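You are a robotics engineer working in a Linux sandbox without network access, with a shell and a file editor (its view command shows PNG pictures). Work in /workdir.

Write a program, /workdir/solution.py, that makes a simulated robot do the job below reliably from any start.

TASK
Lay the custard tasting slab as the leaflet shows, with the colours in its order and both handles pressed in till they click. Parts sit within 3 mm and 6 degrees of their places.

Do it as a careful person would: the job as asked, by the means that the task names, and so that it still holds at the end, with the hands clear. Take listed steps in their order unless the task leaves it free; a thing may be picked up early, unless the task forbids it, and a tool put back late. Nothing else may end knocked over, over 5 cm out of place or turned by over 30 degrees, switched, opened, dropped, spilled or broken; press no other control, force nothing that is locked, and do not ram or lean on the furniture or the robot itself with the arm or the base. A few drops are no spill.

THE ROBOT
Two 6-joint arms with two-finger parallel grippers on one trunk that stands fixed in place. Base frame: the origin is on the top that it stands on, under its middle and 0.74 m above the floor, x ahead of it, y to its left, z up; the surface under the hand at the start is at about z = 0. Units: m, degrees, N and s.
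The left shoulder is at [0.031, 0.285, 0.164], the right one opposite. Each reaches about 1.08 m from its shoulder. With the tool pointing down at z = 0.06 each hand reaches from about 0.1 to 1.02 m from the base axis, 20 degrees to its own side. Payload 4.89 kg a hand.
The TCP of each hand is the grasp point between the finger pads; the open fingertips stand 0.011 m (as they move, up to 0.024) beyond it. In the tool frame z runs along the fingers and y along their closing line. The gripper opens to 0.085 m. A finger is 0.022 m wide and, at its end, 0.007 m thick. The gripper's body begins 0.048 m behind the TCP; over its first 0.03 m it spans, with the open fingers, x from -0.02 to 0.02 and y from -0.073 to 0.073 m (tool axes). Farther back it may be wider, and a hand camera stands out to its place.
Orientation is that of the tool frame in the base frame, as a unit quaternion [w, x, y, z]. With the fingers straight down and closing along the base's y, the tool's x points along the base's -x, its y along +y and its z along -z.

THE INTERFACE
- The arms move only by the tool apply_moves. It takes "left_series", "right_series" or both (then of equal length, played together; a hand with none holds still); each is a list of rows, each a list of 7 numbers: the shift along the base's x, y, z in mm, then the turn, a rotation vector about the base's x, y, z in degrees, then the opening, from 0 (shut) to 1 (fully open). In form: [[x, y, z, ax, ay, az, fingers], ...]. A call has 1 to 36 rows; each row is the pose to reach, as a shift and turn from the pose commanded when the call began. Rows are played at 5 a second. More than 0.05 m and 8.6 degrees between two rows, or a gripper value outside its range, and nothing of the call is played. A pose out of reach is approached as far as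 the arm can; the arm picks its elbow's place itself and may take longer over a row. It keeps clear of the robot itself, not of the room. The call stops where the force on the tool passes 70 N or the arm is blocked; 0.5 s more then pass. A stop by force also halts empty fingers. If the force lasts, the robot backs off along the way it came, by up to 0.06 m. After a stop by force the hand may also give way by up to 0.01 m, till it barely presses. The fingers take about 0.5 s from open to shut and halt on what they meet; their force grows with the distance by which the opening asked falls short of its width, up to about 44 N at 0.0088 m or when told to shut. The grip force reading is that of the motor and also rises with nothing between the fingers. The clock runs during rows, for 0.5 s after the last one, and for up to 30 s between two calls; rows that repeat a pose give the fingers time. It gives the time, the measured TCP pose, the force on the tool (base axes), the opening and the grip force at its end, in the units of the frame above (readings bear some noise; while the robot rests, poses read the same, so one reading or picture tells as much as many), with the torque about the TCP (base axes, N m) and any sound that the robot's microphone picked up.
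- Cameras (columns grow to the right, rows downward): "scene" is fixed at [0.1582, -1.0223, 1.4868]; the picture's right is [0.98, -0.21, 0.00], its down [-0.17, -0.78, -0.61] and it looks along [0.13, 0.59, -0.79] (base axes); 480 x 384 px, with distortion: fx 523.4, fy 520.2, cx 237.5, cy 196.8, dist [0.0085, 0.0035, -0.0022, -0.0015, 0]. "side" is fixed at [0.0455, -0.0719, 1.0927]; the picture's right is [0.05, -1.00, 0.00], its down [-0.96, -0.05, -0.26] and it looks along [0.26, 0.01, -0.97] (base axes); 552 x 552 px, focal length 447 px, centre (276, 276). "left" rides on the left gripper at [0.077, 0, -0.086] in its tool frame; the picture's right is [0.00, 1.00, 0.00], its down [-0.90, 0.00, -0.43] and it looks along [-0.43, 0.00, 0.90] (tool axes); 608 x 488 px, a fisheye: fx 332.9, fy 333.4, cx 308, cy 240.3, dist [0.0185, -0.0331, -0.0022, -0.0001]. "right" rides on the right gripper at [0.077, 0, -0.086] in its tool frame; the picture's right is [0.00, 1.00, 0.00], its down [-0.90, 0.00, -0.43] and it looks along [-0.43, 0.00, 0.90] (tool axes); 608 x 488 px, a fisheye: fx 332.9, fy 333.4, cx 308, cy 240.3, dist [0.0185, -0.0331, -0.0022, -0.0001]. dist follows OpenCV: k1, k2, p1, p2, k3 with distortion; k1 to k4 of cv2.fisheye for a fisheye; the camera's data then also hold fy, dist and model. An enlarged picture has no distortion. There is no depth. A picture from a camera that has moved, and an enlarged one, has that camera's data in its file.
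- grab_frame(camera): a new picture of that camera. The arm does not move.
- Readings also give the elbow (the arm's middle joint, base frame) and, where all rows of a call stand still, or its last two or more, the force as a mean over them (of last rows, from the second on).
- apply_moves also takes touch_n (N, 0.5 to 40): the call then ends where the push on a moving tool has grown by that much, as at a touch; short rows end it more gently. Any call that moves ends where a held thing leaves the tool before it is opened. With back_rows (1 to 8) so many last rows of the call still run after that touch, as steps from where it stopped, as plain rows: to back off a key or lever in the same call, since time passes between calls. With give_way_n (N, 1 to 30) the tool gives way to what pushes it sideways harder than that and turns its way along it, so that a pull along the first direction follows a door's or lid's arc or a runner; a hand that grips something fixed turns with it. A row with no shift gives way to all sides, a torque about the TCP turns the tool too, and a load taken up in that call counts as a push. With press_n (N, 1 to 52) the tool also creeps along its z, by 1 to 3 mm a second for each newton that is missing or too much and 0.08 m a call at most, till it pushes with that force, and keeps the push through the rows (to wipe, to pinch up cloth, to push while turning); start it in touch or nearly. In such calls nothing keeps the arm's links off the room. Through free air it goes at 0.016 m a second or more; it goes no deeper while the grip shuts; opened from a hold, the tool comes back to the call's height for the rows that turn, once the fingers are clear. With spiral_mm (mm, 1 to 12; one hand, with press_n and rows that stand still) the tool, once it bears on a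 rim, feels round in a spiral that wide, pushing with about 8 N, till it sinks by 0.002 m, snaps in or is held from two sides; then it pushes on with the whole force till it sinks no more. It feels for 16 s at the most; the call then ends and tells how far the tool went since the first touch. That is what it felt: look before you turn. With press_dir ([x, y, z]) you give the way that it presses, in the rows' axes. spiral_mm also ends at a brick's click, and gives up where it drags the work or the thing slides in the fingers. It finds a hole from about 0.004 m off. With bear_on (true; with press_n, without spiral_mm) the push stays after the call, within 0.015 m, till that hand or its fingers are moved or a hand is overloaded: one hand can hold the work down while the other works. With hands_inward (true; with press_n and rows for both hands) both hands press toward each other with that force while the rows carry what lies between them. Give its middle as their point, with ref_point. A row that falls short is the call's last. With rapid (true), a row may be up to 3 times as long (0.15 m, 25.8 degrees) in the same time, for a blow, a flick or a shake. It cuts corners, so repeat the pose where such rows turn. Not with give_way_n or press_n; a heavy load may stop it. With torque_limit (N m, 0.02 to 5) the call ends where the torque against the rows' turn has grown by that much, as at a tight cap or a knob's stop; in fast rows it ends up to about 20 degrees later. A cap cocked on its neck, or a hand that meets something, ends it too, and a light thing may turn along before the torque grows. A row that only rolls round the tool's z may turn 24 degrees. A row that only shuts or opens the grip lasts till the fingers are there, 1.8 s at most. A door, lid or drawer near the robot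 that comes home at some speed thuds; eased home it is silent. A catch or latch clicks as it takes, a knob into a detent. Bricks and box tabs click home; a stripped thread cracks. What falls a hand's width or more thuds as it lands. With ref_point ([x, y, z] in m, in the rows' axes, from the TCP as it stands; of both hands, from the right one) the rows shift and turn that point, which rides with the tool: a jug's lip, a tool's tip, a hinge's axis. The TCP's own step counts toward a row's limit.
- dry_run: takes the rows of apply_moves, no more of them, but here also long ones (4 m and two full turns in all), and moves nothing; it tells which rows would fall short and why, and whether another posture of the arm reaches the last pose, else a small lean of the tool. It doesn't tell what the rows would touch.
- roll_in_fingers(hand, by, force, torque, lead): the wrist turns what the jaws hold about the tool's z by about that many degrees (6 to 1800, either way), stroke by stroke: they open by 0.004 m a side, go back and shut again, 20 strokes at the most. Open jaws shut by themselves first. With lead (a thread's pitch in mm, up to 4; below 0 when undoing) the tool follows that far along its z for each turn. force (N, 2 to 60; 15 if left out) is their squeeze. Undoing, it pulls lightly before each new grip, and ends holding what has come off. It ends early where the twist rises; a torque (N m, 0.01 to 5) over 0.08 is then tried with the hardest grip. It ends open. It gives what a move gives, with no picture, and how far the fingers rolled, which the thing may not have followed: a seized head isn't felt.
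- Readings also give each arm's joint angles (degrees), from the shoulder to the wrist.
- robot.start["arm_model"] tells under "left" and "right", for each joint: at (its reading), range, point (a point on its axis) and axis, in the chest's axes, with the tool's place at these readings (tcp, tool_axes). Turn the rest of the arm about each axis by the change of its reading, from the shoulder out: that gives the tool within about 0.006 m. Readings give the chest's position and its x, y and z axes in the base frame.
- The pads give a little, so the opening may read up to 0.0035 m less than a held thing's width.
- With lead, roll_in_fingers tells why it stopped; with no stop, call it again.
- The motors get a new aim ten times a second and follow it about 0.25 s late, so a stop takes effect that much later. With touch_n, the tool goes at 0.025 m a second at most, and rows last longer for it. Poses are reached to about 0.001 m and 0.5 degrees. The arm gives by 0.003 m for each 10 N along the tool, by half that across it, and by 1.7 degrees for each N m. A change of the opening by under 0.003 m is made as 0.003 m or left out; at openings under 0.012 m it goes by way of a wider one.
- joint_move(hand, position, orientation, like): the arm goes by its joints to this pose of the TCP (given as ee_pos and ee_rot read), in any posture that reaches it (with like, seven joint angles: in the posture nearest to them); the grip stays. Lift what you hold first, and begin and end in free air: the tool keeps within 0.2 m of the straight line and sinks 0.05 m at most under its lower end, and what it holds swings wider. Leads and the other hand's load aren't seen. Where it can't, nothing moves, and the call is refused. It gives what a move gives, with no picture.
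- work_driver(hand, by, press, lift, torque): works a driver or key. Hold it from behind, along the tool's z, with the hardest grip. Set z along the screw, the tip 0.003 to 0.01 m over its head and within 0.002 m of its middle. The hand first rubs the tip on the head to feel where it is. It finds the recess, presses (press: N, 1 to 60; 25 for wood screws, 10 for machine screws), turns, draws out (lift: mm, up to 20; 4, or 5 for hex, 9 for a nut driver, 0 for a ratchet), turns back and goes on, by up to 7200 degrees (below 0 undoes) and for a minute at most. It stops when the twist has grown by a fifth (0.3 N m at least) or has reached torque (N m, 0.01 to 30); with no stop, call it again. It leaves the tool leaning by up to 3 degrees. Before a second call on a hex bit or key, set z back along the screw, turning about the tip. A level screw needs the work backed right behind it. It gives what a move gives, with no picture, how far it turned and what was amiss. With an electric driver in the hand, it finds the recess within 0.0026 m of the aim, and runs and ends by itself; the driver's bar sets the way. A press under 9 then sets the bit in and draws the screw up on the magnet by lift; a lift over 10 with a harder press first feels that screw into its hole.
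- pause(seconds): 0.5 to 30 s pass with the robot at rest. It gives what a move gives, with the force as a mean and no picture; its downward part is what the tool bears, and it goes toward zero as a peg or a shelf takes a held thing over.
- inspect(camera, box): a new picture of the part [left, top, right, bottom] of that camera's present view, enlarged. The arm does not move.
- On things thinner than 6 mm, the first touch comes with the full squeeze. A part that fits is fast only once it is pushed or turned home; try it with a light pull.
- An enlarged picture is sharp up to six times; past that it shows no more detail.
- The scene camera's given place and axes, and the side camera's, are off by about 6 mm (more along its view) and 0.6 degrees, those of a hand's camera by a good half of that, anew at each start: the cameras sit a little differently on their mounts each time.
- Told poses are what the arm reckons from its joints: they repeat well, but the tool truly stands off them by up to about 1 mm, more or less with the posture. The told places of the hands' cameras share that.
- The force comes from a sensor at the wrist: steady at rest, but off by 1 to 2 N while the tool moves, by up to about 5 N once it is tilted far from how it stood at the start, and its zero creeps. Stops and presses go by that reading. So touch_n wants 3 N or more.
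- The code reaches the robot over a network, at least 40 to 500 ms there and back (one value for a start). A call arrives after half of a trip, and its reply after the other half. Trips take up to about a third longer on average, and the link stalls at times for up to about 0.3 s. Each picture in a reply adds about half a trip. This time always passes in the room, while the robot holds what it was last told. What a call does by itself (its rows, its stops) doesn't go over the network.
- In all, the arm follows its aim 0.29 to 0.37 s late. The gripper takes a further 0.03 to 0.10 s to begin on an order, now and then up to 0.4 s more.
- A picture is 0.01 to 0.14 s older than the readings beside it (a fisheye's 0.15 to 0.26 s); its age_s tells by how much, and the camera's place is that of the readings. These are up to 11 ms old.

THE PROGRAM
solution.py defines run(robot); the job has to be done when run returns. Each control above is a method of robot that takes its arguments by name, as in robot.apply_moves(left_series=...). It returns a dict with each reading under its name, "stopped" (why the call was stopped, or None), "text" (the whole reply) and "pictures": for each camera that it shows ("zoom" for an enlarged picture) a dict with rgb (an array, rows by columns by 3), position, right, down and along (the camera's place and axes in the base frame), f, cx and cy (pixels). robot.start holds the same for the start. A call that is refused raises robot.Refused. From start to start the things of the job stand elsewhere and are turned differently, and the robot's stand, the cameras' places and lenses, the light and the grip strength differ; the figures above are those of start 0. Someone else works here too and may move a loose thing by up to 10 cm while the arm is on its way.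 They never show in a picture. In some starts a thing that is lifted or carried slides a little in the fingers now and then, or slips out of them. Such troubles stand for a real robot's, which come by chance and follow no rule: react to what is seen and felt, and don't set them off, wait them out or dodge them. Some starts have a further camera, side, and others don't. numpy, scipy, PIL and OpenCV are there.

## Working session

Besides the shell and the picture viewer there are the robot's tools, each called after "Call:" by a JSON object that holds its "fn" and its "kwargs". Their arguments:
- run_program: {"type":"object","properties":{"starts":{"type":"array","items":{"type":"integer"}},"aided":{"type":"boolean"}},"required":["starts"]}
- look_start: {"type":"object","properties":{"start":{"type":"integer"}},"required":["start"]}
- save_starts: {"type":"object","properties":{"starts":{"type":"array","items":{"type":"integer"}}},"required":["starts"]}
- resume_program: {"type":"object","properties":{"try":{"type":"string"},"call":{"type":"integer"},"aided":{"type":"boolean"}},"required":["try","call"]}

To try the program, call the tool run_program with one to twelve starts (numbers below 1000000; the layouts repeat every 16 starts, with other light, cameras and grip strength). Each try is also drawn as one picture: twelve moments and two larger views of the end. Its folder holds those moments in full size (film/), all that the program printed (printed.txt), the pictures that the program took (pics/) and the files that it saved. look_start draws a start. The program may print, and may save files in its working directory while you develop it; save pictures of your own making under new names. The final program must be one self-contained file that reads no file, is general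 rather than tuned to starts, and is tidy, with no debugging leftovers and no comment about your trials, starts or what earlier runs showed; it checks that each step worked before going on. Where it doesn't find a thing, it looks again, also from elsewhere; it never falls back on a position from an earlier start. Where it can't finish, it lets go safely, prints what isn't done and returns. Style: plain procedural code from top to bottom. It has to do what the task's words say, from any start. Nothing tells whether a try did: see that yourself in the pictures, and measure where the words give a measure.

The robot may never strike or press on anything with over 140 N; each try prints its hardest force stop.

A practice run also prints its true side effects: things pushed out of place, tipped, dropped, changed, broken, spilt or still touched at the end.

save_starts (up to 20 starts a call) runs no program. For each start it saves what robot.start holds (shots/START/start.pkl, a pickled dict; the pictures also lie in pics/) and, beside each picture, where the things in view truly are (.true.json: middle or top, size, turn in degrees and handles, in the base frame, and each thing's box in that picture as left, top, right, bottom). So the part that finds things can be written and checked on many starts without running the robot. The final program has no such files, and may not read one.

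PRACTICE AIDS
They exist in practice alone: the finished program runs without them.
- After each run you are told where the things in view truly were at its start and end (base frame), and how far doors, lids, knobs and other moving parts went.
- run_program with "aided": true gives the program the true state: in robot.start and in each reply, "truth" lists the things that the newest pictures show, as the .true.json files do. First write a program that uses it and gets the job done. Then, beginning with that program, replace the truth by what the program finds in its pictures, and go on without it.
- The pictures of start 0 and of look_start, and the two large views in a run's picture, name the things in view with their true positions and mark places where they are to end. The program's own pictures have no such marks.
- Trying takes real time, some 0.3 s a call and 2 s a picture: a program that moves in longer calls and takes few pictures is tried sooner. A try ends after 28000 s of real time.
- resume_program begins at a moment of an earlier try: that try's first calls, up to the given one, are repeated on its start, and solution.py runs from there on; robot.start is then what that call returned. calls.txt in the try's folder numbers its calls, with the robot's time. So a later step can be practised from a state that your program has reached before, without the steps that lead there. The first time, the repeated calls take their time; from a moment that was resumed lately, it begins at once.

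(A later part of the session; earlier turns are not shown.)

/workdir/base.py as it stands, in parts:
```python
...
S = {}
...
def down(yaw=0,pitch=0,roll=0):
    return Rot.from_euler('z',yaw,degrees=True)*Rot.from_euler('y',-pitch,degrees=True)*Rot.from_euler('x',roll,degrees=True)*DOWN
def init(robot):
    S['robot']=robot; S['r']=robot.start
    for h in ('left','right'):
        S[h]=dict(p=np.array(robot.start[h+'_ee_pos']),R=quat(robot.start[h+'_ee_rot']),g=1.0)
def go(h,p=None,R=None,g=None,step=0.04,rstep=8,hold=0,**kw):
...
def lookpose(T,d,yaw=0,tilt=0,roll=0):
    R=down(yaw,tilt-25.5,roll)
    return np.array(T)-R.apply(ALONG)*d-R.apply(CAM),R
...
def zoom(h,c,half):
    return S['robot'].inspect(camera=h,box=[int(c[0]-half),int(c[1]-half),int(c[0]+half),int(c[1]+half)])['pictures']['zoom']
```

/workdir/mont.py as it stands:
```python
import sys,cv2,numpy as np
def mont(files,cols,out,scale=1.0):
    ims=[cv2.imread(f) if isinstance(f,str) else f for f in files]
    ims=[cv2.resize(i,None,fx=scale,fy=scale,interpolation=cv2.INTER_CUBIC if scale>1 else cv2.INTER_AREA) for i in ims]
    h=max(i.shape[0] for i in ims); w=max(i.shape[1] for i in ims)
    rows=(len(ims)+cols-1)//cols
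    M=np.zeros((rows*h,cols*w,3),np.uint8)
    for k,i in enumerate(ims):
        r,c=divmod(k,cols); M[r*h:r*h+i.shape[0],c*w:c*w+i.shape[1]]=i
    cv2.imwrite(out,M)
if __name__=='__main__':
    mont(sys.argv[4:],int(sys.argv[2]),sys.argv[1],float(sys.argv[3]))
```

Call:
{"fn": "run_program", "kwargs": {"starts": [0]}}

```text
start 0: the program ran to its end; ended at 61 s after 39 calls; force stops 0; side effects: none; picture: runs/003_start0/film.png
truly, at the start (base frame, m): marble slab middle [0.334, 0.055, 0.011], turned -91.0 degrees; yellow custard pot middle [0.253, 0.384, 0.027], turned -90.0 degrees; yellow flavour tag middle [0.289, -0.184, 0.027], turned -92.0 degrees; brown custard pot middle [0.38, 0.389, 0.027], turned -30.0 degrees; brown flavour tag middle [0.229, -0.181, 0.027], turned -92.0 degrees; pink custard pot middle [0.253, 0.472, 0.027], turned -90.0 degrees; pink flavour tag middle [0.286, -0.249, 0.027], turned -92.0 degrees; green custard pot middle [0.34, 0.472, 0.027], turned -90.0 degrees; green flavour tag middle [0.226, -0.246, 0.027], turned -92.0 degrees; glass lid middle [0.416, 0.472, 0.024], turned -90.0 degrees; glass lid middle [0.52, 0.464, 0.024], turned 21.0 degrees; glass lid middle [0.381, 0.296, 0.024], turned 97.0 degrees; glass lid middle [0.526, 0.368, 0.024], turned -172.0 degrees; tasting spoon middle [0.447, -0.201, 0.024], turned -92.0 degrees; tasting spoon middle [0.445, -0.254, 0.024], turned -92.0 degrees; tasting spoon middle [0.443, -0.307, 0.024], turned -92.0 degrees
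truly, at the end (base frame, m): marble slab middle [0.334, 0.055, 0.011], turned -91.0 degrees; yellow custard pot middle [0.253, 0.384, 0.027], turned -90.0 degrees; yellow flavour tag middle [0.289, -0.184, 0.027], turned -92.0 degrees; brown custard pot middle [0.38, 0.389, 0.027], turned -30.0 degrees; brown flavour tag middle [0.229, -0.181, 0.027], turned -92.0 degrees; pink custard pot middle [0.253, 0.472, 0.027], turned -90.0 degrees; pink flavour tag middle [0.286, -0.249, 0.027], turned -92.0 degrees; green custard pot middle [0.34, 0.472, 0.027], turned -90.0 degrees; green flavour tag middle [0.226, -0.246, 0.027], turned -92.0 degrees; glass lid middle [0.416, 0.472, 0.024], turned -90.0 degrees; glass lid middle [0.52, 0.464, 0.024], turned 21.0 degrees; glass lid middle [0.381, 0.296, 0.024], turned 97.0 degrees; glass lid middle [0.526, 0.368, 0.024], turned -172.0 degrees; tasting spoon middle [0.447, -0.201, 0.024], turned -92.0 degrees; tasting spoon middle [0.445, -0.254, 0.024], turned -92.0 degrees; tasting spoon middle [0.443, -0.307, 0.024], turned -92.0 degrees
```

```bash
cd /workdir; python3 -c "
import cv2,glob
from mont import mont
f=sorted(glob.glob('runs/003_start0/pics/*zoom.png')); print(f)
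im=[cv2.imread(x)[::-1,::-1] for x in f]
mont(im[:9],3,'v/a.png'); mont(im[9:],4,'v/b.png',0.8)
"
```

```text
['runs/003_start0/pics/003_zoom.png', 'runs/003_start0/pics/005_zoom.png', 'runs/003_start0/pics/006_zoom.png', 'runs/003_start0/pics/008_zoom.png', 'runs/003_start0/pics/011_zoom.png', 'runs/003_start0/pics/012_zoom.png', 'runs/003_start0/pics/013_zoom.png', 'runs/003_start0/pics/017_zoom.png', 'runs/003_start0/pics/019_zoom.png', 'runs/003_start0/pics/022_zoom.png', 'runs/003_start0/pics/024_zoom.png', 'runs/003_start0/pics/027_zoom.png', 'runs/003_start0/pics/032_zoom.png', 'runs/003_start0/pics/035_zoom.png', 'runs/003_start0/pics/039_zoom.png', 'runs/003_start0/pics/041_zoom.png', 'runs/003_start0/pics/044_zoom.png', 'runs/003_start0/pics/046_zoom.png', 'runs/003_start0/pics/049_zoom.png']
```

View /workdir/v/a.png

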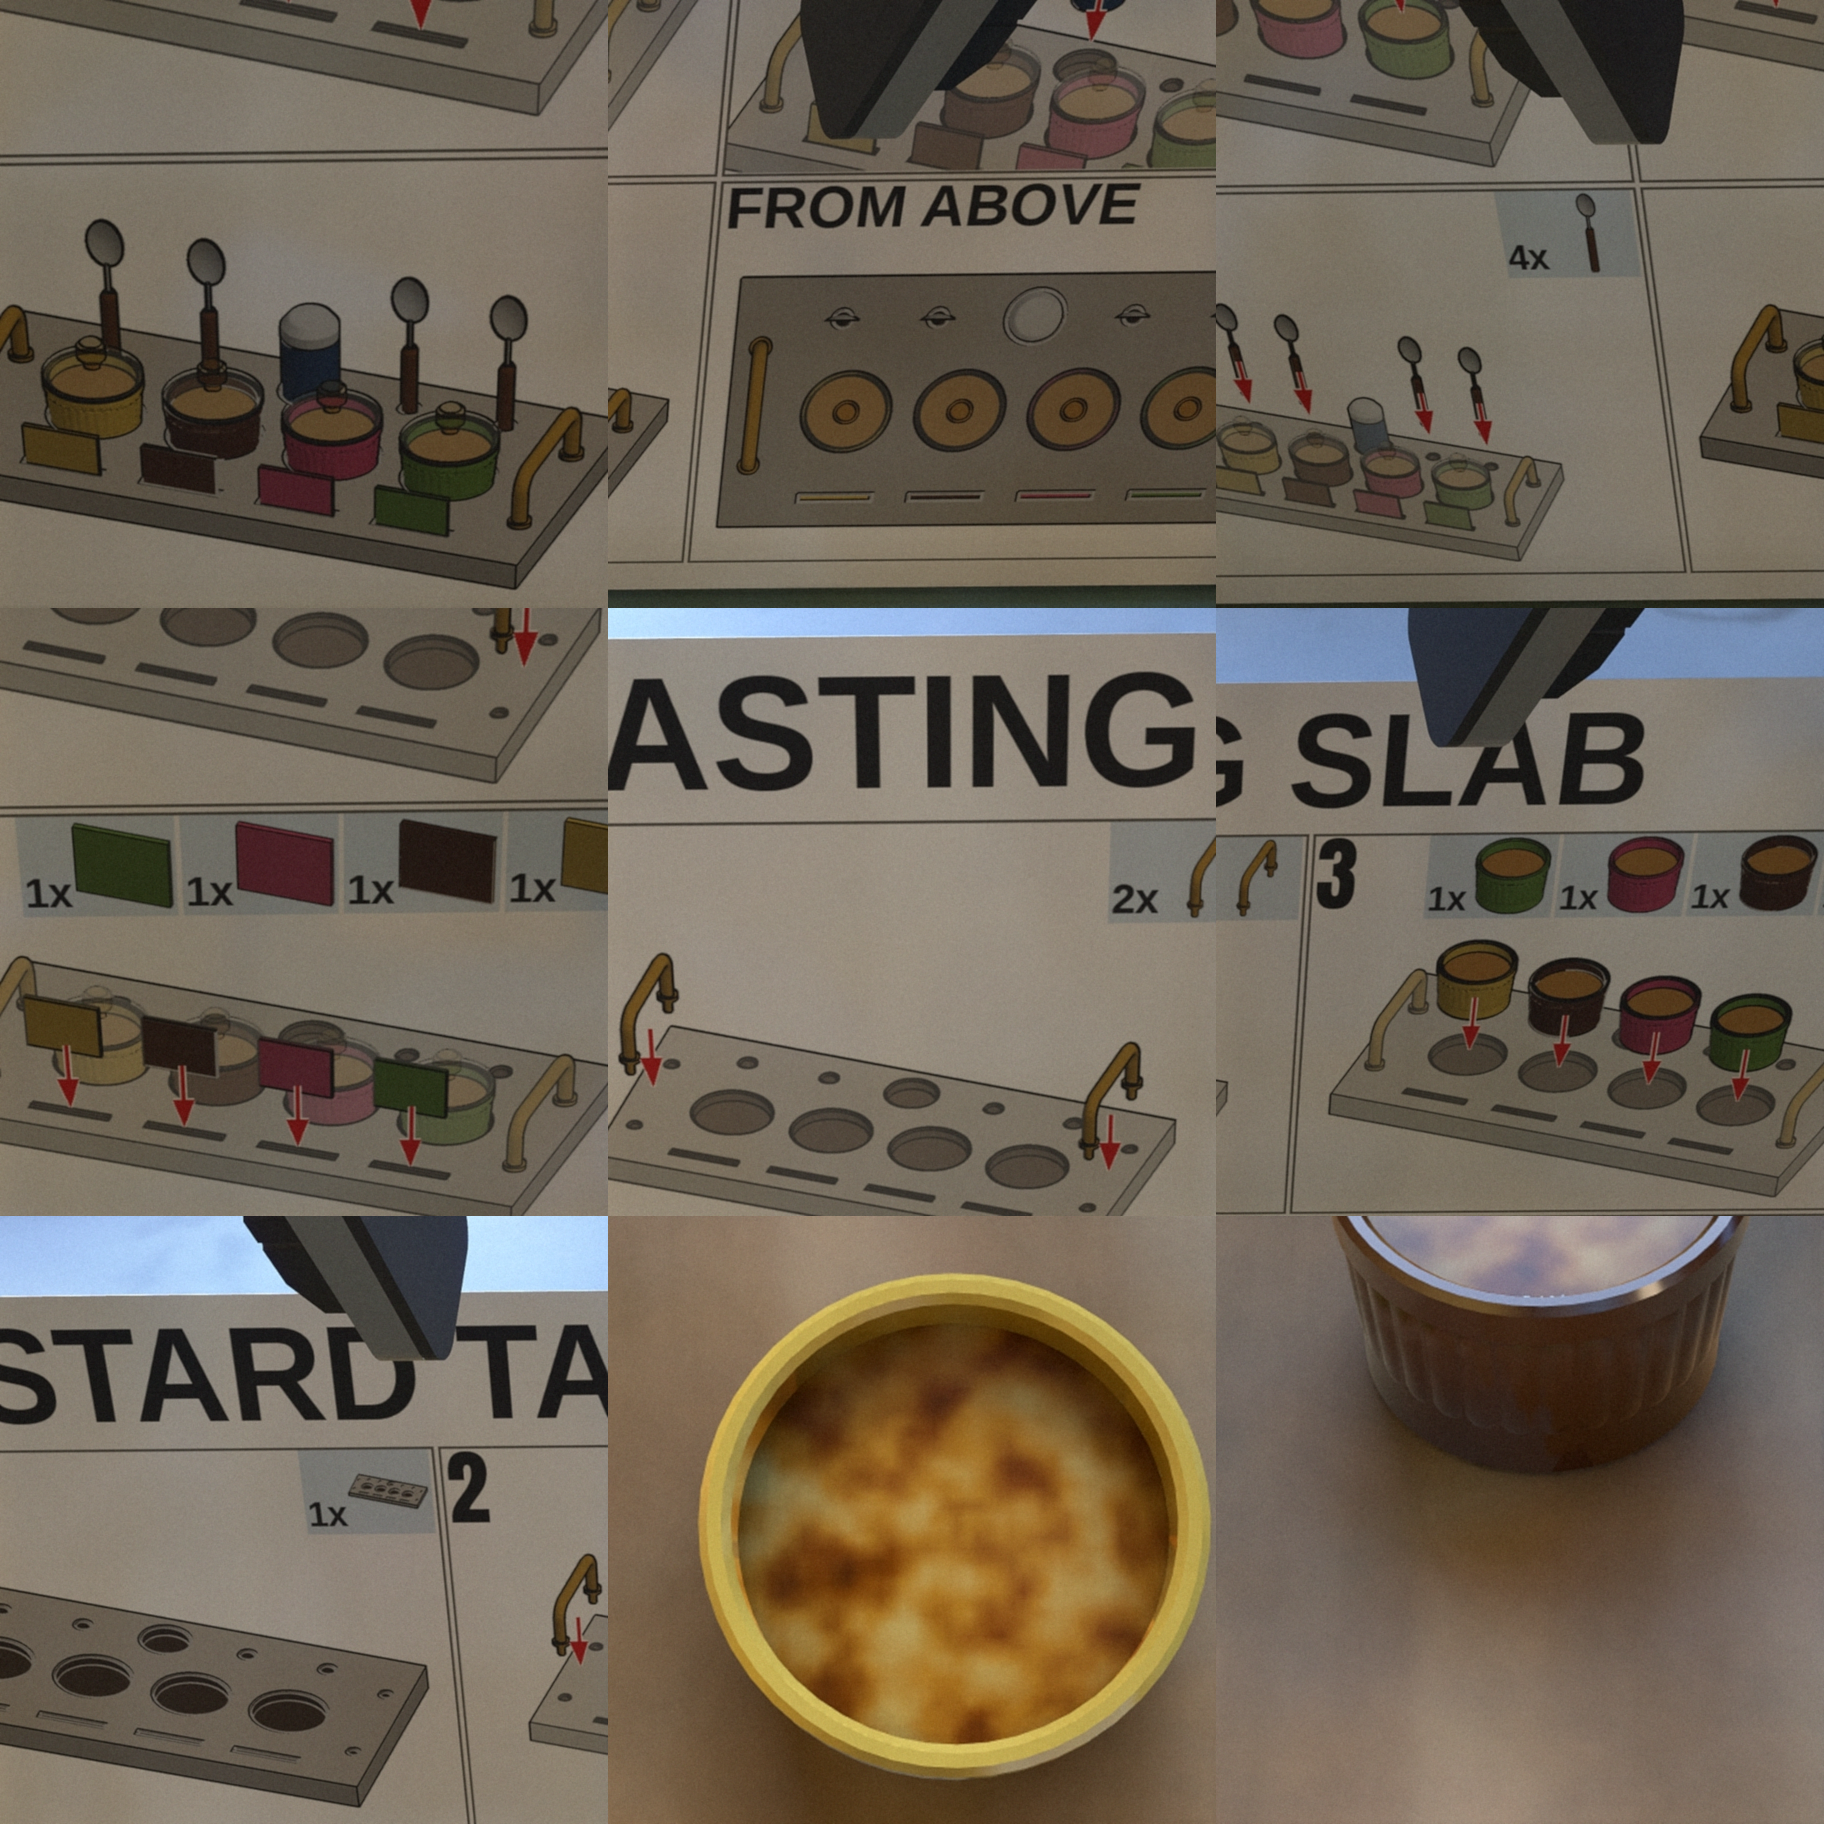

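View /workdir/v/b.png

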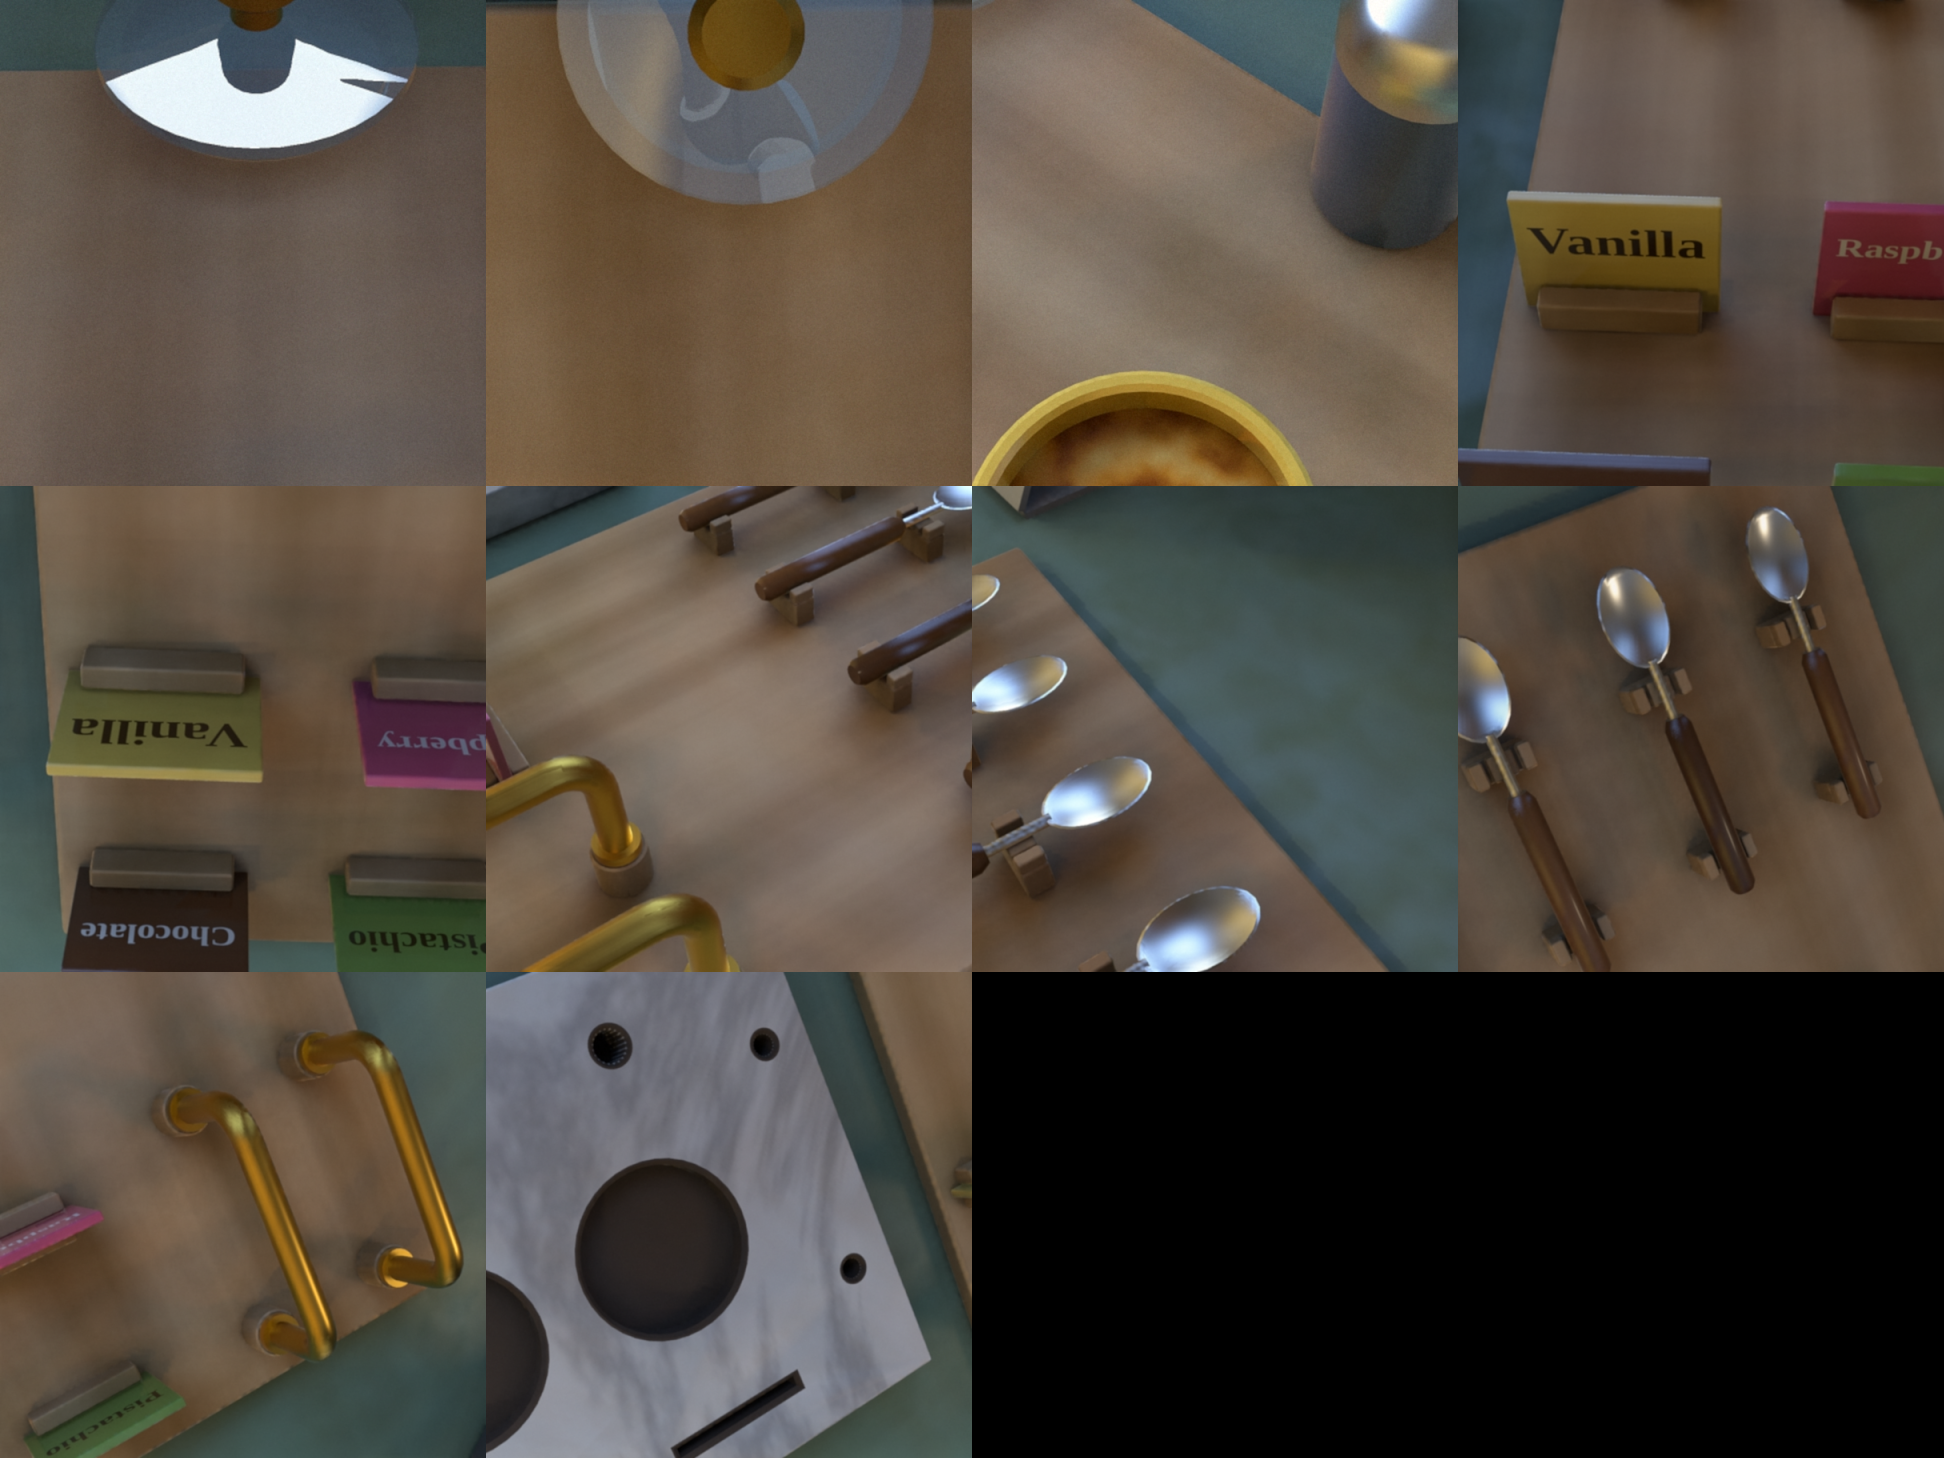

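```bash
cd /workdir; cat runs/003_start0/printed.txt; cat runs/003_start0/calls.txt | head -50; for i in 017 019 022 024 027 032 035 039 041; do cat runs/003_start0/pics/${i}_zoom.json; echo; done
cat > ex3.py <<'E'
def dry(h,p,R):
    a=S[h]; rv=(R*a['R'].inv()).as_rotvec(degrees=True); d=np.array(p)-a['p']
    r=S['robot'].dry_run(**{h+'_series':[[*map(float,d*1000),*map(float,rv),1.0]]})
    print('DRY',p,r['text'],{k:v for k,v in r.items() if k not in('text',)})
def run(robot):
    init(robot)
    go('left',[0.40,0.3,0.30],down(0))
    for T,d,y,t in (([0.253,0.384,0.03],0.22,0,10),([0.38,0.389,0.03],0.25,0,50)):
        p,R=lookpose(T,d,y,t); dry('left',p,R)
        r=go('left',p,R,hold=2); print(p,R.as_quat(),r['text'])
    go('left',[0.40,0.3,0.30],down(0))
    go('right',[0.40,-0.3,0.25],down(0))
    for p in ([0.3,-0.35,0.03],[0.25,-0.35,0.03],[0.22,-0.35,0.03],[0.22,-0.42,0.03],[0.25,-0.42,0.03],[0.22,-0.42,0.15],[0.22,-0.25,0.03]):
        dry('right',p,down(0))
    for y in (0,90,-90,180):
      for t in (-45,45,90):
        print(y,t); dry('right',[0.35,-0.05,0.08],down(y,t))
E
cat base.py ex3.py > solution.py
```

```text
1 2.0 s apply_moves
2 4.8 s apply_moves
3 5.1 s inspect
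4 5.7 s inspect
5 6.2 s inspect
6 8.3 s apply_moves
7 8.7 s inspect
8 10.8 s apply_moves
9 11.2 s inspect
10 11.7 s inspect
11 12.2 s inspect
12 15.0 s apply_moves
13 17.5 s apply_moves
14 17.9 s inspect
15 20.0 s apply_moves
16 20.4 s inspect
17 22.7 s apply_moves
18 23.1 s inspect
19 26.0 s apply_moves
20 26.4 s inspect
21 29.4 s apply_moves
22 29.8 s inspect
23 32.5 s apply_moves
24 34.5 s apply_moves
25 37.3 s apply_moves
26 37.6 s inspect
27 41.1 s apply_moves
28 41.5 s inspect
29 44.3 s apply_moves
30 46.9 s apply_moves
31 47.2 s inspect
32 49.8 s apply_moves
33 50.1 s inspect
34 54.3 s apply_moves
35 54.6 s inspect
36 57.1 s apply_moves
37 57.5 s inspect
38 60.4 s apply_moves
39 60.8 s inspect
{"position": [0.2146, 0.3838, 0.2477], "right": [0.0001, 1.0, -0.0003], "down": [0.9845, -0.0, 0.1752], "along": [0.1752, -0.0002, -0.9845], "f": 1916.7, "cx": 303.8, "cy": 306.0, "age_s": 0.162}
{"position": [0.1932, 0.3868, 0.2145], "right": [-0.0, 1.0, 0.0023], "down": [0.8043, -0.0013, 0.5943], "along": [0.5943, 0.0018, -0.8043], "f": 1916.7, "cx": 303.8, "cy": 306.0, "age_s": 0.175}
{"position": [0.3232, 0.3662, 0.1878], "right": [0.0004, 1.0, -0.0016], "down": [0.7454, 0.0008, 0.6666], "along": [0.6666, -0.0014, -0.7454], "f": 1916.7, "cx": 303.8, "cy": 306.0, "age_s": 0.163}
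{"position": [0.5429, 0.3664, 0.2448], "right": [0.001, 1.0, -0.0021], "down": [0.9735, -0.0014, -0.2288], "along": [-0.2288, -0.0018, -0.9735], "f": 1916.7, "cx": 303.8, "cy": 306.0, "age_s": 0.162}
{"position": [0.2152, 0.4202, 0.2419], "right": [0.8032, 0.5942, -0.0411], "down": [0.545, -0.7054, 0.4531], "along": [0.2402, -0.3864, -0.8905], "f": 1651.5, "cx": 303.8, "cy": 305.3, "age_s": 0.164}
{"position": [0.1267, -0.2013, 0.2215], "right": [-0.0046, 1.0, 0.0023], "down": [0.7635, 0.002, 0.6458], "along": [0.6458, 0.0047, -0.7635], "f": 1405.9, "cx": 303.8, "cy": 305.4, "age_s": 0.186}
{"position": [0.4323, -0.201, 0.2343], "right": [-0.0013, 1.0, 0.0026], "down": [0.8192, 0.0025, -0.5736], "along": [-0.5736, 0.0013, -0.8192], "f": 1405.9, "cx": 303.8, "cy": 305.4, "age_s": 0.192}
{"position": [0.245, -0.4823, 0.2362], "right": [-0.8238, 0.5586, 0.0965], "down": [0.4575, 0.5547, 0.695], "along": [0.3346, 0.6167, -0.7126], "f": 1217.3, "cx": 303.8, "cy": 305.1, "age_s": 0.184}
{"position": [0.4249, -0.4831, 0.2255], "right": [-0.8234, 0.559, 0.097], "down": [0.4581, 0.5542, 0.6951], "along": [0.3349, 0.6168, -0.7123], "f": 1217.3, "cx": 303.8, "cy": 305.1, "age_s": 0.185}
```

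Call:
{"fn": "run_program", "kwargs": {"starts": [0], "aided": true}}

```text
start 0: the program ran to its end; ended at 18 s after 26 calls; force stops 0; side effects: none; picture: runs/004_start0/film.png
truly, at the start (base frame, m): marble slab middle [0.334, 0.055, 0.011], turned -91.0 degrees; yellow custard pot middle [0.253, 0.384, 0.027], turned -90.0 degrees; yellow flavour tag middle [0.289, -0.184, 0.027], turned -92.0 degrees; brown custard pot middle [0.38, 0.389, 0.027], turned -30.0 degrees; brown flavour tag middle [0.229, -0.181, 0.027], turned -92.0 degrees; pink custard pot middle [0.253, 0.472, 0.027], turned -90.0 degrees; pink flavour tag middle [0.286, -0.249, 0.027], turned -92.0 degrees; green custard pot middle [0.34, 0.472, 0.027], turned -90.0 degrees; green flavour tag middle [0.226, -0.246, 0.027], turned -92.0 degrees; glass lid middle [0.416, 0.472, 0.024], turned -90.0 degrees; glass lid middle [0.52, 0.464, 0.024], turned 21.0 degrees; glass lid middle [0.381, 0.296, 0.024], turned 97.0 degrees; glass lid middle [0.526, 0.368, 0.024], turned -172.0 degrees; tasting spoon middle [0.447, -0.201, 0.024], turned -92.0 degrees; tasting spoon middle [0.445, -0.254, 0.024], turned -92.0 degrees; tasting spoon middle [0.443, -0.307, 0.024], turned -92.0 degrees
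truly, at the end (base frame, m): marble slab middle [0.334, 0.055, 0.011], turned -91.0 degrees; yellow custard pot middle [0.253, 0.384, 0.027], turned -90.0 degrees; yellow flavour tag middle [0.289, -0.184, 0.027], turned -92.0 degrees; brown custard pot middle [0.38, 0.389, 0.027], turned -30.0 degrees; brown flavour tag middle [0.229, -0.181, 0.027], turned -92.0 degrees; pink custard pot middle [0.253, 0.472, 0.027], turned -90.0 degrees; pink flavour tag middle [0.286, -0.249, 0.027], turned -92.0 degrees; green custard pot middle [0.34, 0.472, 0.027], turned -90.0 degrees; green flavour tag middle [0.226, -0.246, 0.027], turned -92.0 degrees; glass lid middle [0.416, 0.472, 0.024], turned -90.0 degrees; glass lid middle [0.52, 0.464, 0.024], turned 21.0 degrees; glass lid middle [0.381, 0.296, 0.024], turned 97.0 degrees; glass lid middle [0.526, 0.368, 0.024], turned -172.0 degrees; tasting spoon middle [0.447, -0.201, 0.024], turned -92.0 degrees; tasting spoon middle [0.445, -0.254, 0.024], turned -92.0 degrees; tasting spoon middle [0.443, -0.307, 0.024], turned -92.0 degrees
 6 at its end (1 is at the shoulder); short by 0.005 m and 5.0 degrees; another posture of the arm reaches the last pose)', 'truth': [{'name': 'marble slab', 'centre': [0.334, 0.055, 0.011], 'size': [0.356, 0.17, 0.022], 'yaw': -91.0, 'tilt': 0, 'foot_top_z': [0.0, 0.022]}, {'name': 'yellow custard pot', 'centre': [0.253, 0.384, 0.027], 'size': [0.056, 0.055, 0.036], 'yaw': -90.0, 'tilt': 0, 'foot_top_z': [0.009, 0.045]}, {'name': 'yellow flavour tag', 'centre': [0.289, -0.184, 0.027], 'size': [0.044, 0.003, 0.036], 'yaw': -92.0, 'tilt': 0, 'foot_top_z': [0.009, 0.045]}, {'name': 'brown custard pot', 'centre': [0.38, 0.389, 0.027], 'size': [0.056, 0.055, 0.036], 'yaw': -30.0, 'tilt': 0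, 'foot_top_z': [0.009, 0.045]}, {'name': 'brown flavour tag', 'centre': [0.229, -0.181, 0.027], 'size': [0.044, 0.003, 0.036], 'yaw': -92.0, 'tilt': 0, 'foot_top_z': [0.009, 0.045]}, {'name': 'pink custard pot', 'centre': [0.253, 0.472, 0.027], 'size': [0.056, 0.055, 0.036], 'yaw': -90.0, 'tilt': 0, 'foot_top_z': [0.009, 0.045]}, {'name': 'pink flavour tag', 'centre': [0.286, -0.249, 0.027], 'size': [0.044, 0.003, 0.036], 'yaw': -92.0, 'tilt': 0, 'foot_top_z': [0.009, 0.045]}, {'name': 'green custard pot', 'centre': [0.34, 0.472, 0.027], 'size': [0.056, 0.055, 0.036], 'yaw': -90.0, 'tilt': 0, 'foot_top_z': [0.009, 0.045]}, {'name': 'green flavour tag', 'centre': [0.226, -0.246, 0.027], 'size': [0.044, 0.003, 0.036], 'yaw': -92.0, 'tilt': 0, 'foot_top_z': [0.009, 0.045]}, {'name': 'glass lid', 'centre': [0.416, 0.472, 0.024], 'size': [0.056, 0.055, 0.03], 'yaw': -90.0, 'tilt': 0, 'foot_top_z': [0.009, 0.039]}, {'name': 'glass lid', 'centre': [0.52, 0.464, 0.024], 'size': [0.056, 0.055, 0.03], 'yaw': 21.0, 'tilt': 0, 'foot_top_z': [0.009, 0.039]}, {'name': 'glass lid', 'centre': [0.381, 0.296, 0.024], 'size': [0.056, 0.055, 0.03], 'yaw': 97.0, 'tilt': 0, 'foot_top_z': [0.009, 0.039]}, {'name': 'glass lid', 'centre': [0.526, 0.368, 0.024], 'size': [0.056, 0.055, 0.03], 'yaw': -172.0, 'tilt': 0, 'foot_top_z': [0.009, 0.039]}, {'name': 'tasting spoon', 'centre': [0.447, -0.201, 0.024], 'size': [0.021, 0.009, 0.109], 'yaw': -92.0, 'tilt': 90, 'foot_top_z': [0.019, 0.028]}, {'name': 'tasting spoon', 'centre': [0.445, -0.254, 0.024], 'size': [0.021, 0.009, 0.109], 'yaw': -92.0, 'tilt': 90, 'foot_top_z': [0.019, 0.028]}, {'name': 'tasting spoon', 'centre': [0.443, -0.307, 0.024], 'size': [0.021, 0.009, 0.109], 'yaw': -92.0, 'tilt': 90, 'foot_top_z': [0.019, 0.028]}], 'pictures':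 {}}
```

```bash
cd /workdir; sed -e "s/ {'stopped.*//" runs/004_start0/printed.txt | grep -v '^right_\|chest' | cut -c1-420
```

```text
DRY [0.26594231 0.384      0.14318584] every row is in reach
[0.26594231 0.384      0.14318584] [ 0.          0.9908659   0.         -0.13485093] t: 5.1
left_ee_pos: [0.2655, 0.3831, 0.1432]
left_ee_rot: [-0.136, -0.001, 0.991, 0.0]
left_contact_force: [0.5, -0.3, 0.1]
left_mean force: [0.09, 0.43, -0.83]
left_ft_torque: [0.05, 0.08, 0.01]
left_grip_width: 0.0853
left_finger_force: 0.0
left_joint angles: [-21.6, -33.1, 0.0, 140.7, 93.0, 95.7, -20.8]
left_elbow: [-0.1539, 0.328, 0.5201]
left joints allow a turn about the tool's z of: [150.0, -190.0]
DRY [0.29417301 0.389      0.14429951] left hand would fall short: row 1 (row 1: the arm would meet the robot's body; short by 0.009 m and 14.0 degrees; no clear posture reaches the last pose from here; it does with the tool turned by [0.0, 15.0, 0.0] degrees about the base axes)
[0.29417301 0.389      0.14429951] [0.         0.97723111 0.         0.21217767] t: 7.4
left_ee_pos: [0.2853, 0.3871, 0.144]
left_ee_rot: [0.095, 0.0, 0.995, 0.002]
left_contact_force: [0.1, -0.2, 0.8]
left_ft_torque: [0.02, 0.03, 0.0]
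left_grip_width: 0.0853
left_finger_force: 0.0
left_joint angles: [-36.7, -59.7, 0.0, 151.5, 100.8, 83.6, -36.2]
left_elbow: [-0.23, 0.1951, 0.379]
left hand out of reach, approached as far as the arm can: row 5 (row 5: the arm would meet the robot's body; short by 0.005 m and 7.0 degrees)
left joints allow a turn about the tool's z of: [30.0, 0.0]
DRY [0.3, -0.35, 0.03] every row is in reach
DRY [0.25, -0.35, 0.03] right hand would fall short: row 1 (row 1: the arm would meet the robot's body; short by 0.042 m and 0.0 degrees; no clear posture reaches the last pose from here; it does with the tool turned by [-11.0, 11.0, 0.0] degrees about the base axes)
DRY [0.22, -0.35, 0.03] right hand would fall short: row 1 (row 1: the arm would meet the robot's body; short by 0.075 m and 0.0 degrees; no clear posture reaches the last pose from here; it does with the tool turned by [-21.0, 21.0, 0.0] degrees about the base axes)
DRY [0.22, -0.42, 0.03] right hand would fall short: row 1 (row 1: the arm would meet the robot's body; short by 0.083 m and 0.0 degrees; no clear posture reaches the last pose from here; it does with the tool turned by [-21.0, 21.0, 0.0] degrees about the base axes)
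DRY [0.25, -0.42, 0.03] right hand would fall short: row 1 (row 1: the arm would meet the robot's body; short by 0.044 m and 0.0 degrees; another posture of the arm reaches the last pose)
DRY [0.22, -0.42, 0.15] right hand would fall short: row 1 (row 1: the arm would meet the robot's body; short by 0.04 m and 0.0 degrees; no clear posture reaches the last pose from here; it does with the tool turned by [-11.0, 11.0, 0.0] degrees about the base axes)
DRY [0.22, -0.25, 0.03] right hand would fall short: row 1 (row 1: the arm would meet the robot's body; short by 0.015 m and 0.0 degrees; no clear posture reaches the last pose from here; it does with the tool turned by [-15.0, 0.0, 0.0] degrees about the base axes)
0 -45
DRY [0.35, -0.05, 0.08] every row is in reach
0 45
DRY [0.35, -0.05, 0.08] every row is in reach
0 90
DRY [0.35, -0.05, 0.08] right hand would fall short: row 1 (row 1: the arm would meet the robot's body; short by 0.046 m and 13.0 degrees; no clear posture reaches the last pose from here; it does with the tool turned by [0.0, 11.0, 11.0] degrees about the base axes)
90 -45
DRY [0.35, -0.05, 0.08] every row is in reach
90 45
DRY [0.35, -0.05, 0.08] every row is in reach
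90 90
DRY [0.35, -0.05, 0.08] right hand would fall short: row 1 (row 1: the arm would meet the robot's body; short by 0.132 m and 52.0 degrees; another posture of the arm reaches the last pose)
-90 -45
DRY [0.35, -0.05, 0.08] every row is in reach
-90 45
DRY [0.35, -0.05, 0.08] every row is in reach
-90 90
DRY [0.35, -0.05, 0.08] right hand would fall short: row 1 (row 1: joint 6 at its end (1 is at the shoulder); short by 0.007 m and 4.0 degrees; no clear posture reaches the last pose from here; it does with the tool turned by [11.0, 0.0, -11.0] degrees about the base axes)
180 -45
DRY [0.35, -0.05, 0.08] every row is in reach
180 45
DRY [0.35, -0.05, 0.08] every row is in reach
180 90
DRY [0.35, -0.05, 0.08] right hand would fall short: row 1 (row 1: joint 6 at its end (1 is at the shoulder); short by 0.005 m and 5.0 degrees; another posture of the arm reaches the last pose)
```

```bash
cd /workdir; python3 -c "
import json,pickle
for i in range(16):
    T=json.load(open(f'shots/{i}/pics/000_scene.true.json'))['things']
    o=[]
    for t in T:
        n=t['name'].split(); n=n[0][0]+n[-1][0]
        if n in('bt','pt','gt'): continue
        o.append('%s(%d,%d,%d%s%s)'%(n,*[round(1000*x) for x in t['centre']],(' y%d'%t['yaw'] if n in('ms','yt','ts') else ''),(' T%d'%t['tilt'] if t['tilt'] not in(0,90) else '')))
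    print(i,' '.join(o))
"
```

```text
0 ms(334,55,11 y-91) yp(253,384,27) yt(289,-184,27 y-92) bp(380,389,27) pp(253,472,27) gp(340,472,27) gl(416,472,24) gl(520,464,24) gl(381,296,24) gl(526,368,24) ts(447,-201,24 y-92) ts(445,-254,24 y-92) ts(443,-307,24 y-92)
1 ms(361,62,11 y-89) yp(253,384,27) yt(293,-170,27 y-90) bp(340,384,27) pp(253,472,27) gp(340,472,27) gl(416,472,24) gl(496,472,24) gl(416,384,24) gl(534,338,23 T23) ts(453,-180,24 y-90) ts(453,-233,24 y-90) ts(453,-286,24 y-90)
2 ms(370,55,11 y-90) yp(253,384,27) yt(293,-170,27 y-90) bp(362,375,27) pp(253,472,27) gp(340,472,27) gl(416,472,24) gl(518,500,24) gl(451,303,24) gl(496,384,24) ts(452,-180,24 y-90) ts(452,-233,24 y-90) ts(452,-286,24 y-90)
3 ms(403,58,11 y-90) yp(253,384,27) yt(293,-170,27 y-90) bp(392,384,27) pp(253,472,27) gp(340,472,27) gl(416,472,24) gl(507,505,24) gl(382,298,24) gl(496,384,24) ts(452,-180,24 y-90) ts(452,-233,24 y-90) ts(452,-286,24 y-90)
4 ms(325,76,11 y-95) yp(220,369,27) yt(239,-199,27 y-88) bp(290,384,27) pp(203,472,27) gp(290,472,27) gl(366,472,24) gl(465,482,24) gl(366,384,24) gl(488,391,22 T19) ts(399,-203,24 y-88) ts(401,-256,24 y-88) ts(403,-309,24 y-88)
5 ms(387,58,11 y-89) yp(253,384,27) yt(279,-174,27 y-91) bp(340,384,27) pp(253,472,27) gp(340,472,27) gl(416,472,24) gl(496,472,24) gl(452,293,24) gl(496,384,24) ts(438,-188,24 y-91) ts(437,-241,24 y-91) ts(436,-294,24 y-91)
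6 ms(403,12,11 y-86) yp(253,334,27) yt(260,-283,27 y-77) bp(340,334,27) pp(253,422,27) gp(340,422,27) gl(416,422,24) gl(541,449,21 T17) gl(416,334,24) gl(519,316,24) ts(418,-257,24 y-77) ts(430,-308,24 y-77) ts(442,-360,24 y-77)
7 ms(391,68,11 y-93) yp(253,384,27) yt(293,-170,27 y-90) bp(340,384,27) pp(253,472,27) gp(340,472,27) gl(399,303,24) gl(527,525,22 T21) gl(416,384,24) gl(495,307,24) ts(452,-180,24 y-90) ts(452,-233,24 y-90) ts(452,-286,24 y-90)
8 ms(408,-38,11 y-83) yp(253,284,27) yt(293,-270,27 y-90) bp(340,284,27) pp(253,372,27) gp(340,372,27) gl(416,372,24) gl(542,372,21 T16) gl(419,299,24) gl(527,257,24) ts(453,-280,24 y-90) ts(453,-333,24 y-90) ts(453,-386,24 y-90)
9 ms(388,62,11 y-96) yp(272,401,27) yt(279,-219,27 y-83) bp(366,311,27) pp(273,489,27) gp(340,451,27) gl(436,487,24) gl(537,503,24) gl(435,399,24) gl(515,399,24) ts(438,-208,24 y-83) ts(445,-261,24 y-83) ts(452,-313,24 y-83)
10 ms(363,-27,11 y-94) yp(253,284,27) yt(287,-286,27 y-91) bp(340,284,27) pp(253,372,27) gp(340,372,27) gl(476,205,24) gl(522,387,24) gl(454,298,24) gl(432,428,21 T18) ts(446,-297,24 y-91) ts(446,-350,24 y-91) ts(445,-403,24 y-91)
11 ms(420,12,11 y-90) yp(253,334,27) yt(283,-229,27 y-88) bp(440,322,27) pp(253,422,27) gp(325,331,27) gl(416,422,24) gl(527,363,24) gl(394,244,24) gl(537,273,22 T20) ts(442,-233,24 y-88) ts(444,-286,24 y-88) ts(446,-339,24 y-88)
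12 ms(396,66,11 y-89) yp(253,384,27) yt(293,-170,27 y-90) bp(391,394,27) pp(253,472,27) gp(340,472,27) gl(416,472,24) gl(511,473,24) gl(433,303,24) gl(496,384,24) ts(453,-180,24 y-90) ts(453,-233,24 y-90) ts(453,-286,24 y-90)
13 ms(378,20,11 y-90) yp(253,334,27) yt(274,-217,27 y-87) bp(340,334,27) pp(253,422,27) gp(421,258,27) gl(242,180,15) gl(496,398,24) gl(416,334,24) gl(337,447,24) ts(434,-219,24 y-87) ts(437,-272,24 y-87) ts(439,-325,24 y-87)
14 ms(392,60,11 y96) yp(253,384,27) yt(275,-217,27 y-84) bp(376,320,27) pp(253,472,27) gp(340,472,27) gl(416,472,24) gl(496,472,24) gl(463,301,24) gl(496,384,24) ts(435,-212,24 y-84) ts(440,-264,24 y-84) ts(445,-317,24 y-84)
15 ms(334,73,11 y-92) yp(253,384,27) yt(293,-170,27 y-90) bp(340,384,27) pp(253,472,27) gp(325,476,27) gl(416,472,24) gl(523,482,24) gl(416,384,24) gl(490,309,24) ts(452,-180,24 y-90) ts(452,-233,24 y-90) ts(452,-286,24 y-90)
```

```bash
cd /workdir; cat > base.py <<'E'
import numpy as np, cv2, time, pickle
from scipy.spatial.transform import Rotation as Rot

S = {}
def quat(q): return Rot.from_quat([q[1],q[2],q[3],q[0]])
DOWN = Rot.from_matrix(np.diag([-1.,1,-1]))
def down(yaw=0,pitch=0,roll=0):
    return Rot.from_euler('z',yaw,degrees=True)*Rot.from_euler('y',-pitch,degrees=True)*Rot.from_euler('x',roll,degrees=True)*DOWN
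def init(robot):
    S['robot']=robot; S['r']=robot.start; S['g']={h:min(1,robot.start[h+'_grip_width']/0.085) for h in('left','right')}
def pose(h): return np.array(S['r'][h+'_ee_pos']),quat(S['r'][h+'_ee_rot'])
def go(h,p=None,R=None,g=None,step=0.04,rstep=8,hold=1,**kw):
    p0,R0=pose(h)
    p=p0 if p is None else np.array(p,float); R=R0 if R is None else R; g=S['g'][h] if g is None else g
    rv=(R*R0.inv()).as_rotvec(degrees=True); d=p-p0
    n=int(max(1,np.ceil(np.linalg.norm(d)/step),np.ceil(np.linalg.norm(rv)/rstep)))
    rows=[[*(d*1000*k/n),*(rv*k/n),g] for k in range(1,n+1)]
    rows+= [rows[-1]]*hold
    r=S['robot'].apply_moves(**{h+'_series':[[float(x) for x in w] for w in rows]},**kw)
    S['r']=r; S['g'][h]=g
    if r['stopped']: print('stopped',r['stopped'])
    for l in r['text'].split('\n'):
        if ':' not in l or 'reach' in l or 'sound' in l or 'heard' in l: print(l)
    return r
CAM=np.array([0.077,0,-0.086]); ALONG=np.array([-0.4308,0,0.9024])
def lookpose(T,d,yaw=0,tilt=0,roll=0):
    R=down(yaw,tilt-25.5,roll)
    return np.array(T)-R.apply(ALONG)*d-R.apply(CAM),R
def look(h,T,d,yaw=0,tilt=0,roll=0,half=52,centre=(308,240)):
    p,R=lookpose(T,d,yaw,tilt,roll)
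    go(h,p,R,hold=2)
    return zoom(h,centre,half)
def zoom(h,c,half):
    return S['robot'].inspect(camera=h,box=[int(c[0]-half),int(c[1]-half),int(c[0]+half),int(c[1]+half)])['pictures']['zoom']
def grab(h): return S['robot'].grab_frame(camera=h)['pictures'][h]
def camat(h,c,yaw=0,pitch=0,roll=0):
    R=down(yaw,pitch,roll); go(h,np.array(c)-R.apply(CAM),R,hold=2)
E
cat > ex4.py <<'E'
def run(robot):
    init(robot)
    camat('right',[0.38,-0.42,0.38],0,-10); grab('right'); zoom('right',(308,130),120)
    camat('right',[0.38,-0.24,0.38],0,-10); grab('right'); zoom('right',(220,130),120)
    camat('right',[0.38,-0.42,0.38],0,-10)
    camat('left',[0.38,0.46,0.38],0,-10); grab('left')
    camat('left',[0.38,0.28,0.38],0,-10); grab('left'); zoom('left',(350,170),160)
    camat('left',[0.36,0.03,0.38],0,-10); grab('left')
    camat('left',[0.36,0.03,0.36],0,30); grab('left'); zoom('left',(308,170),130)
E
cat base.py ex4.py > solution.py
```

```text
(no output)
```

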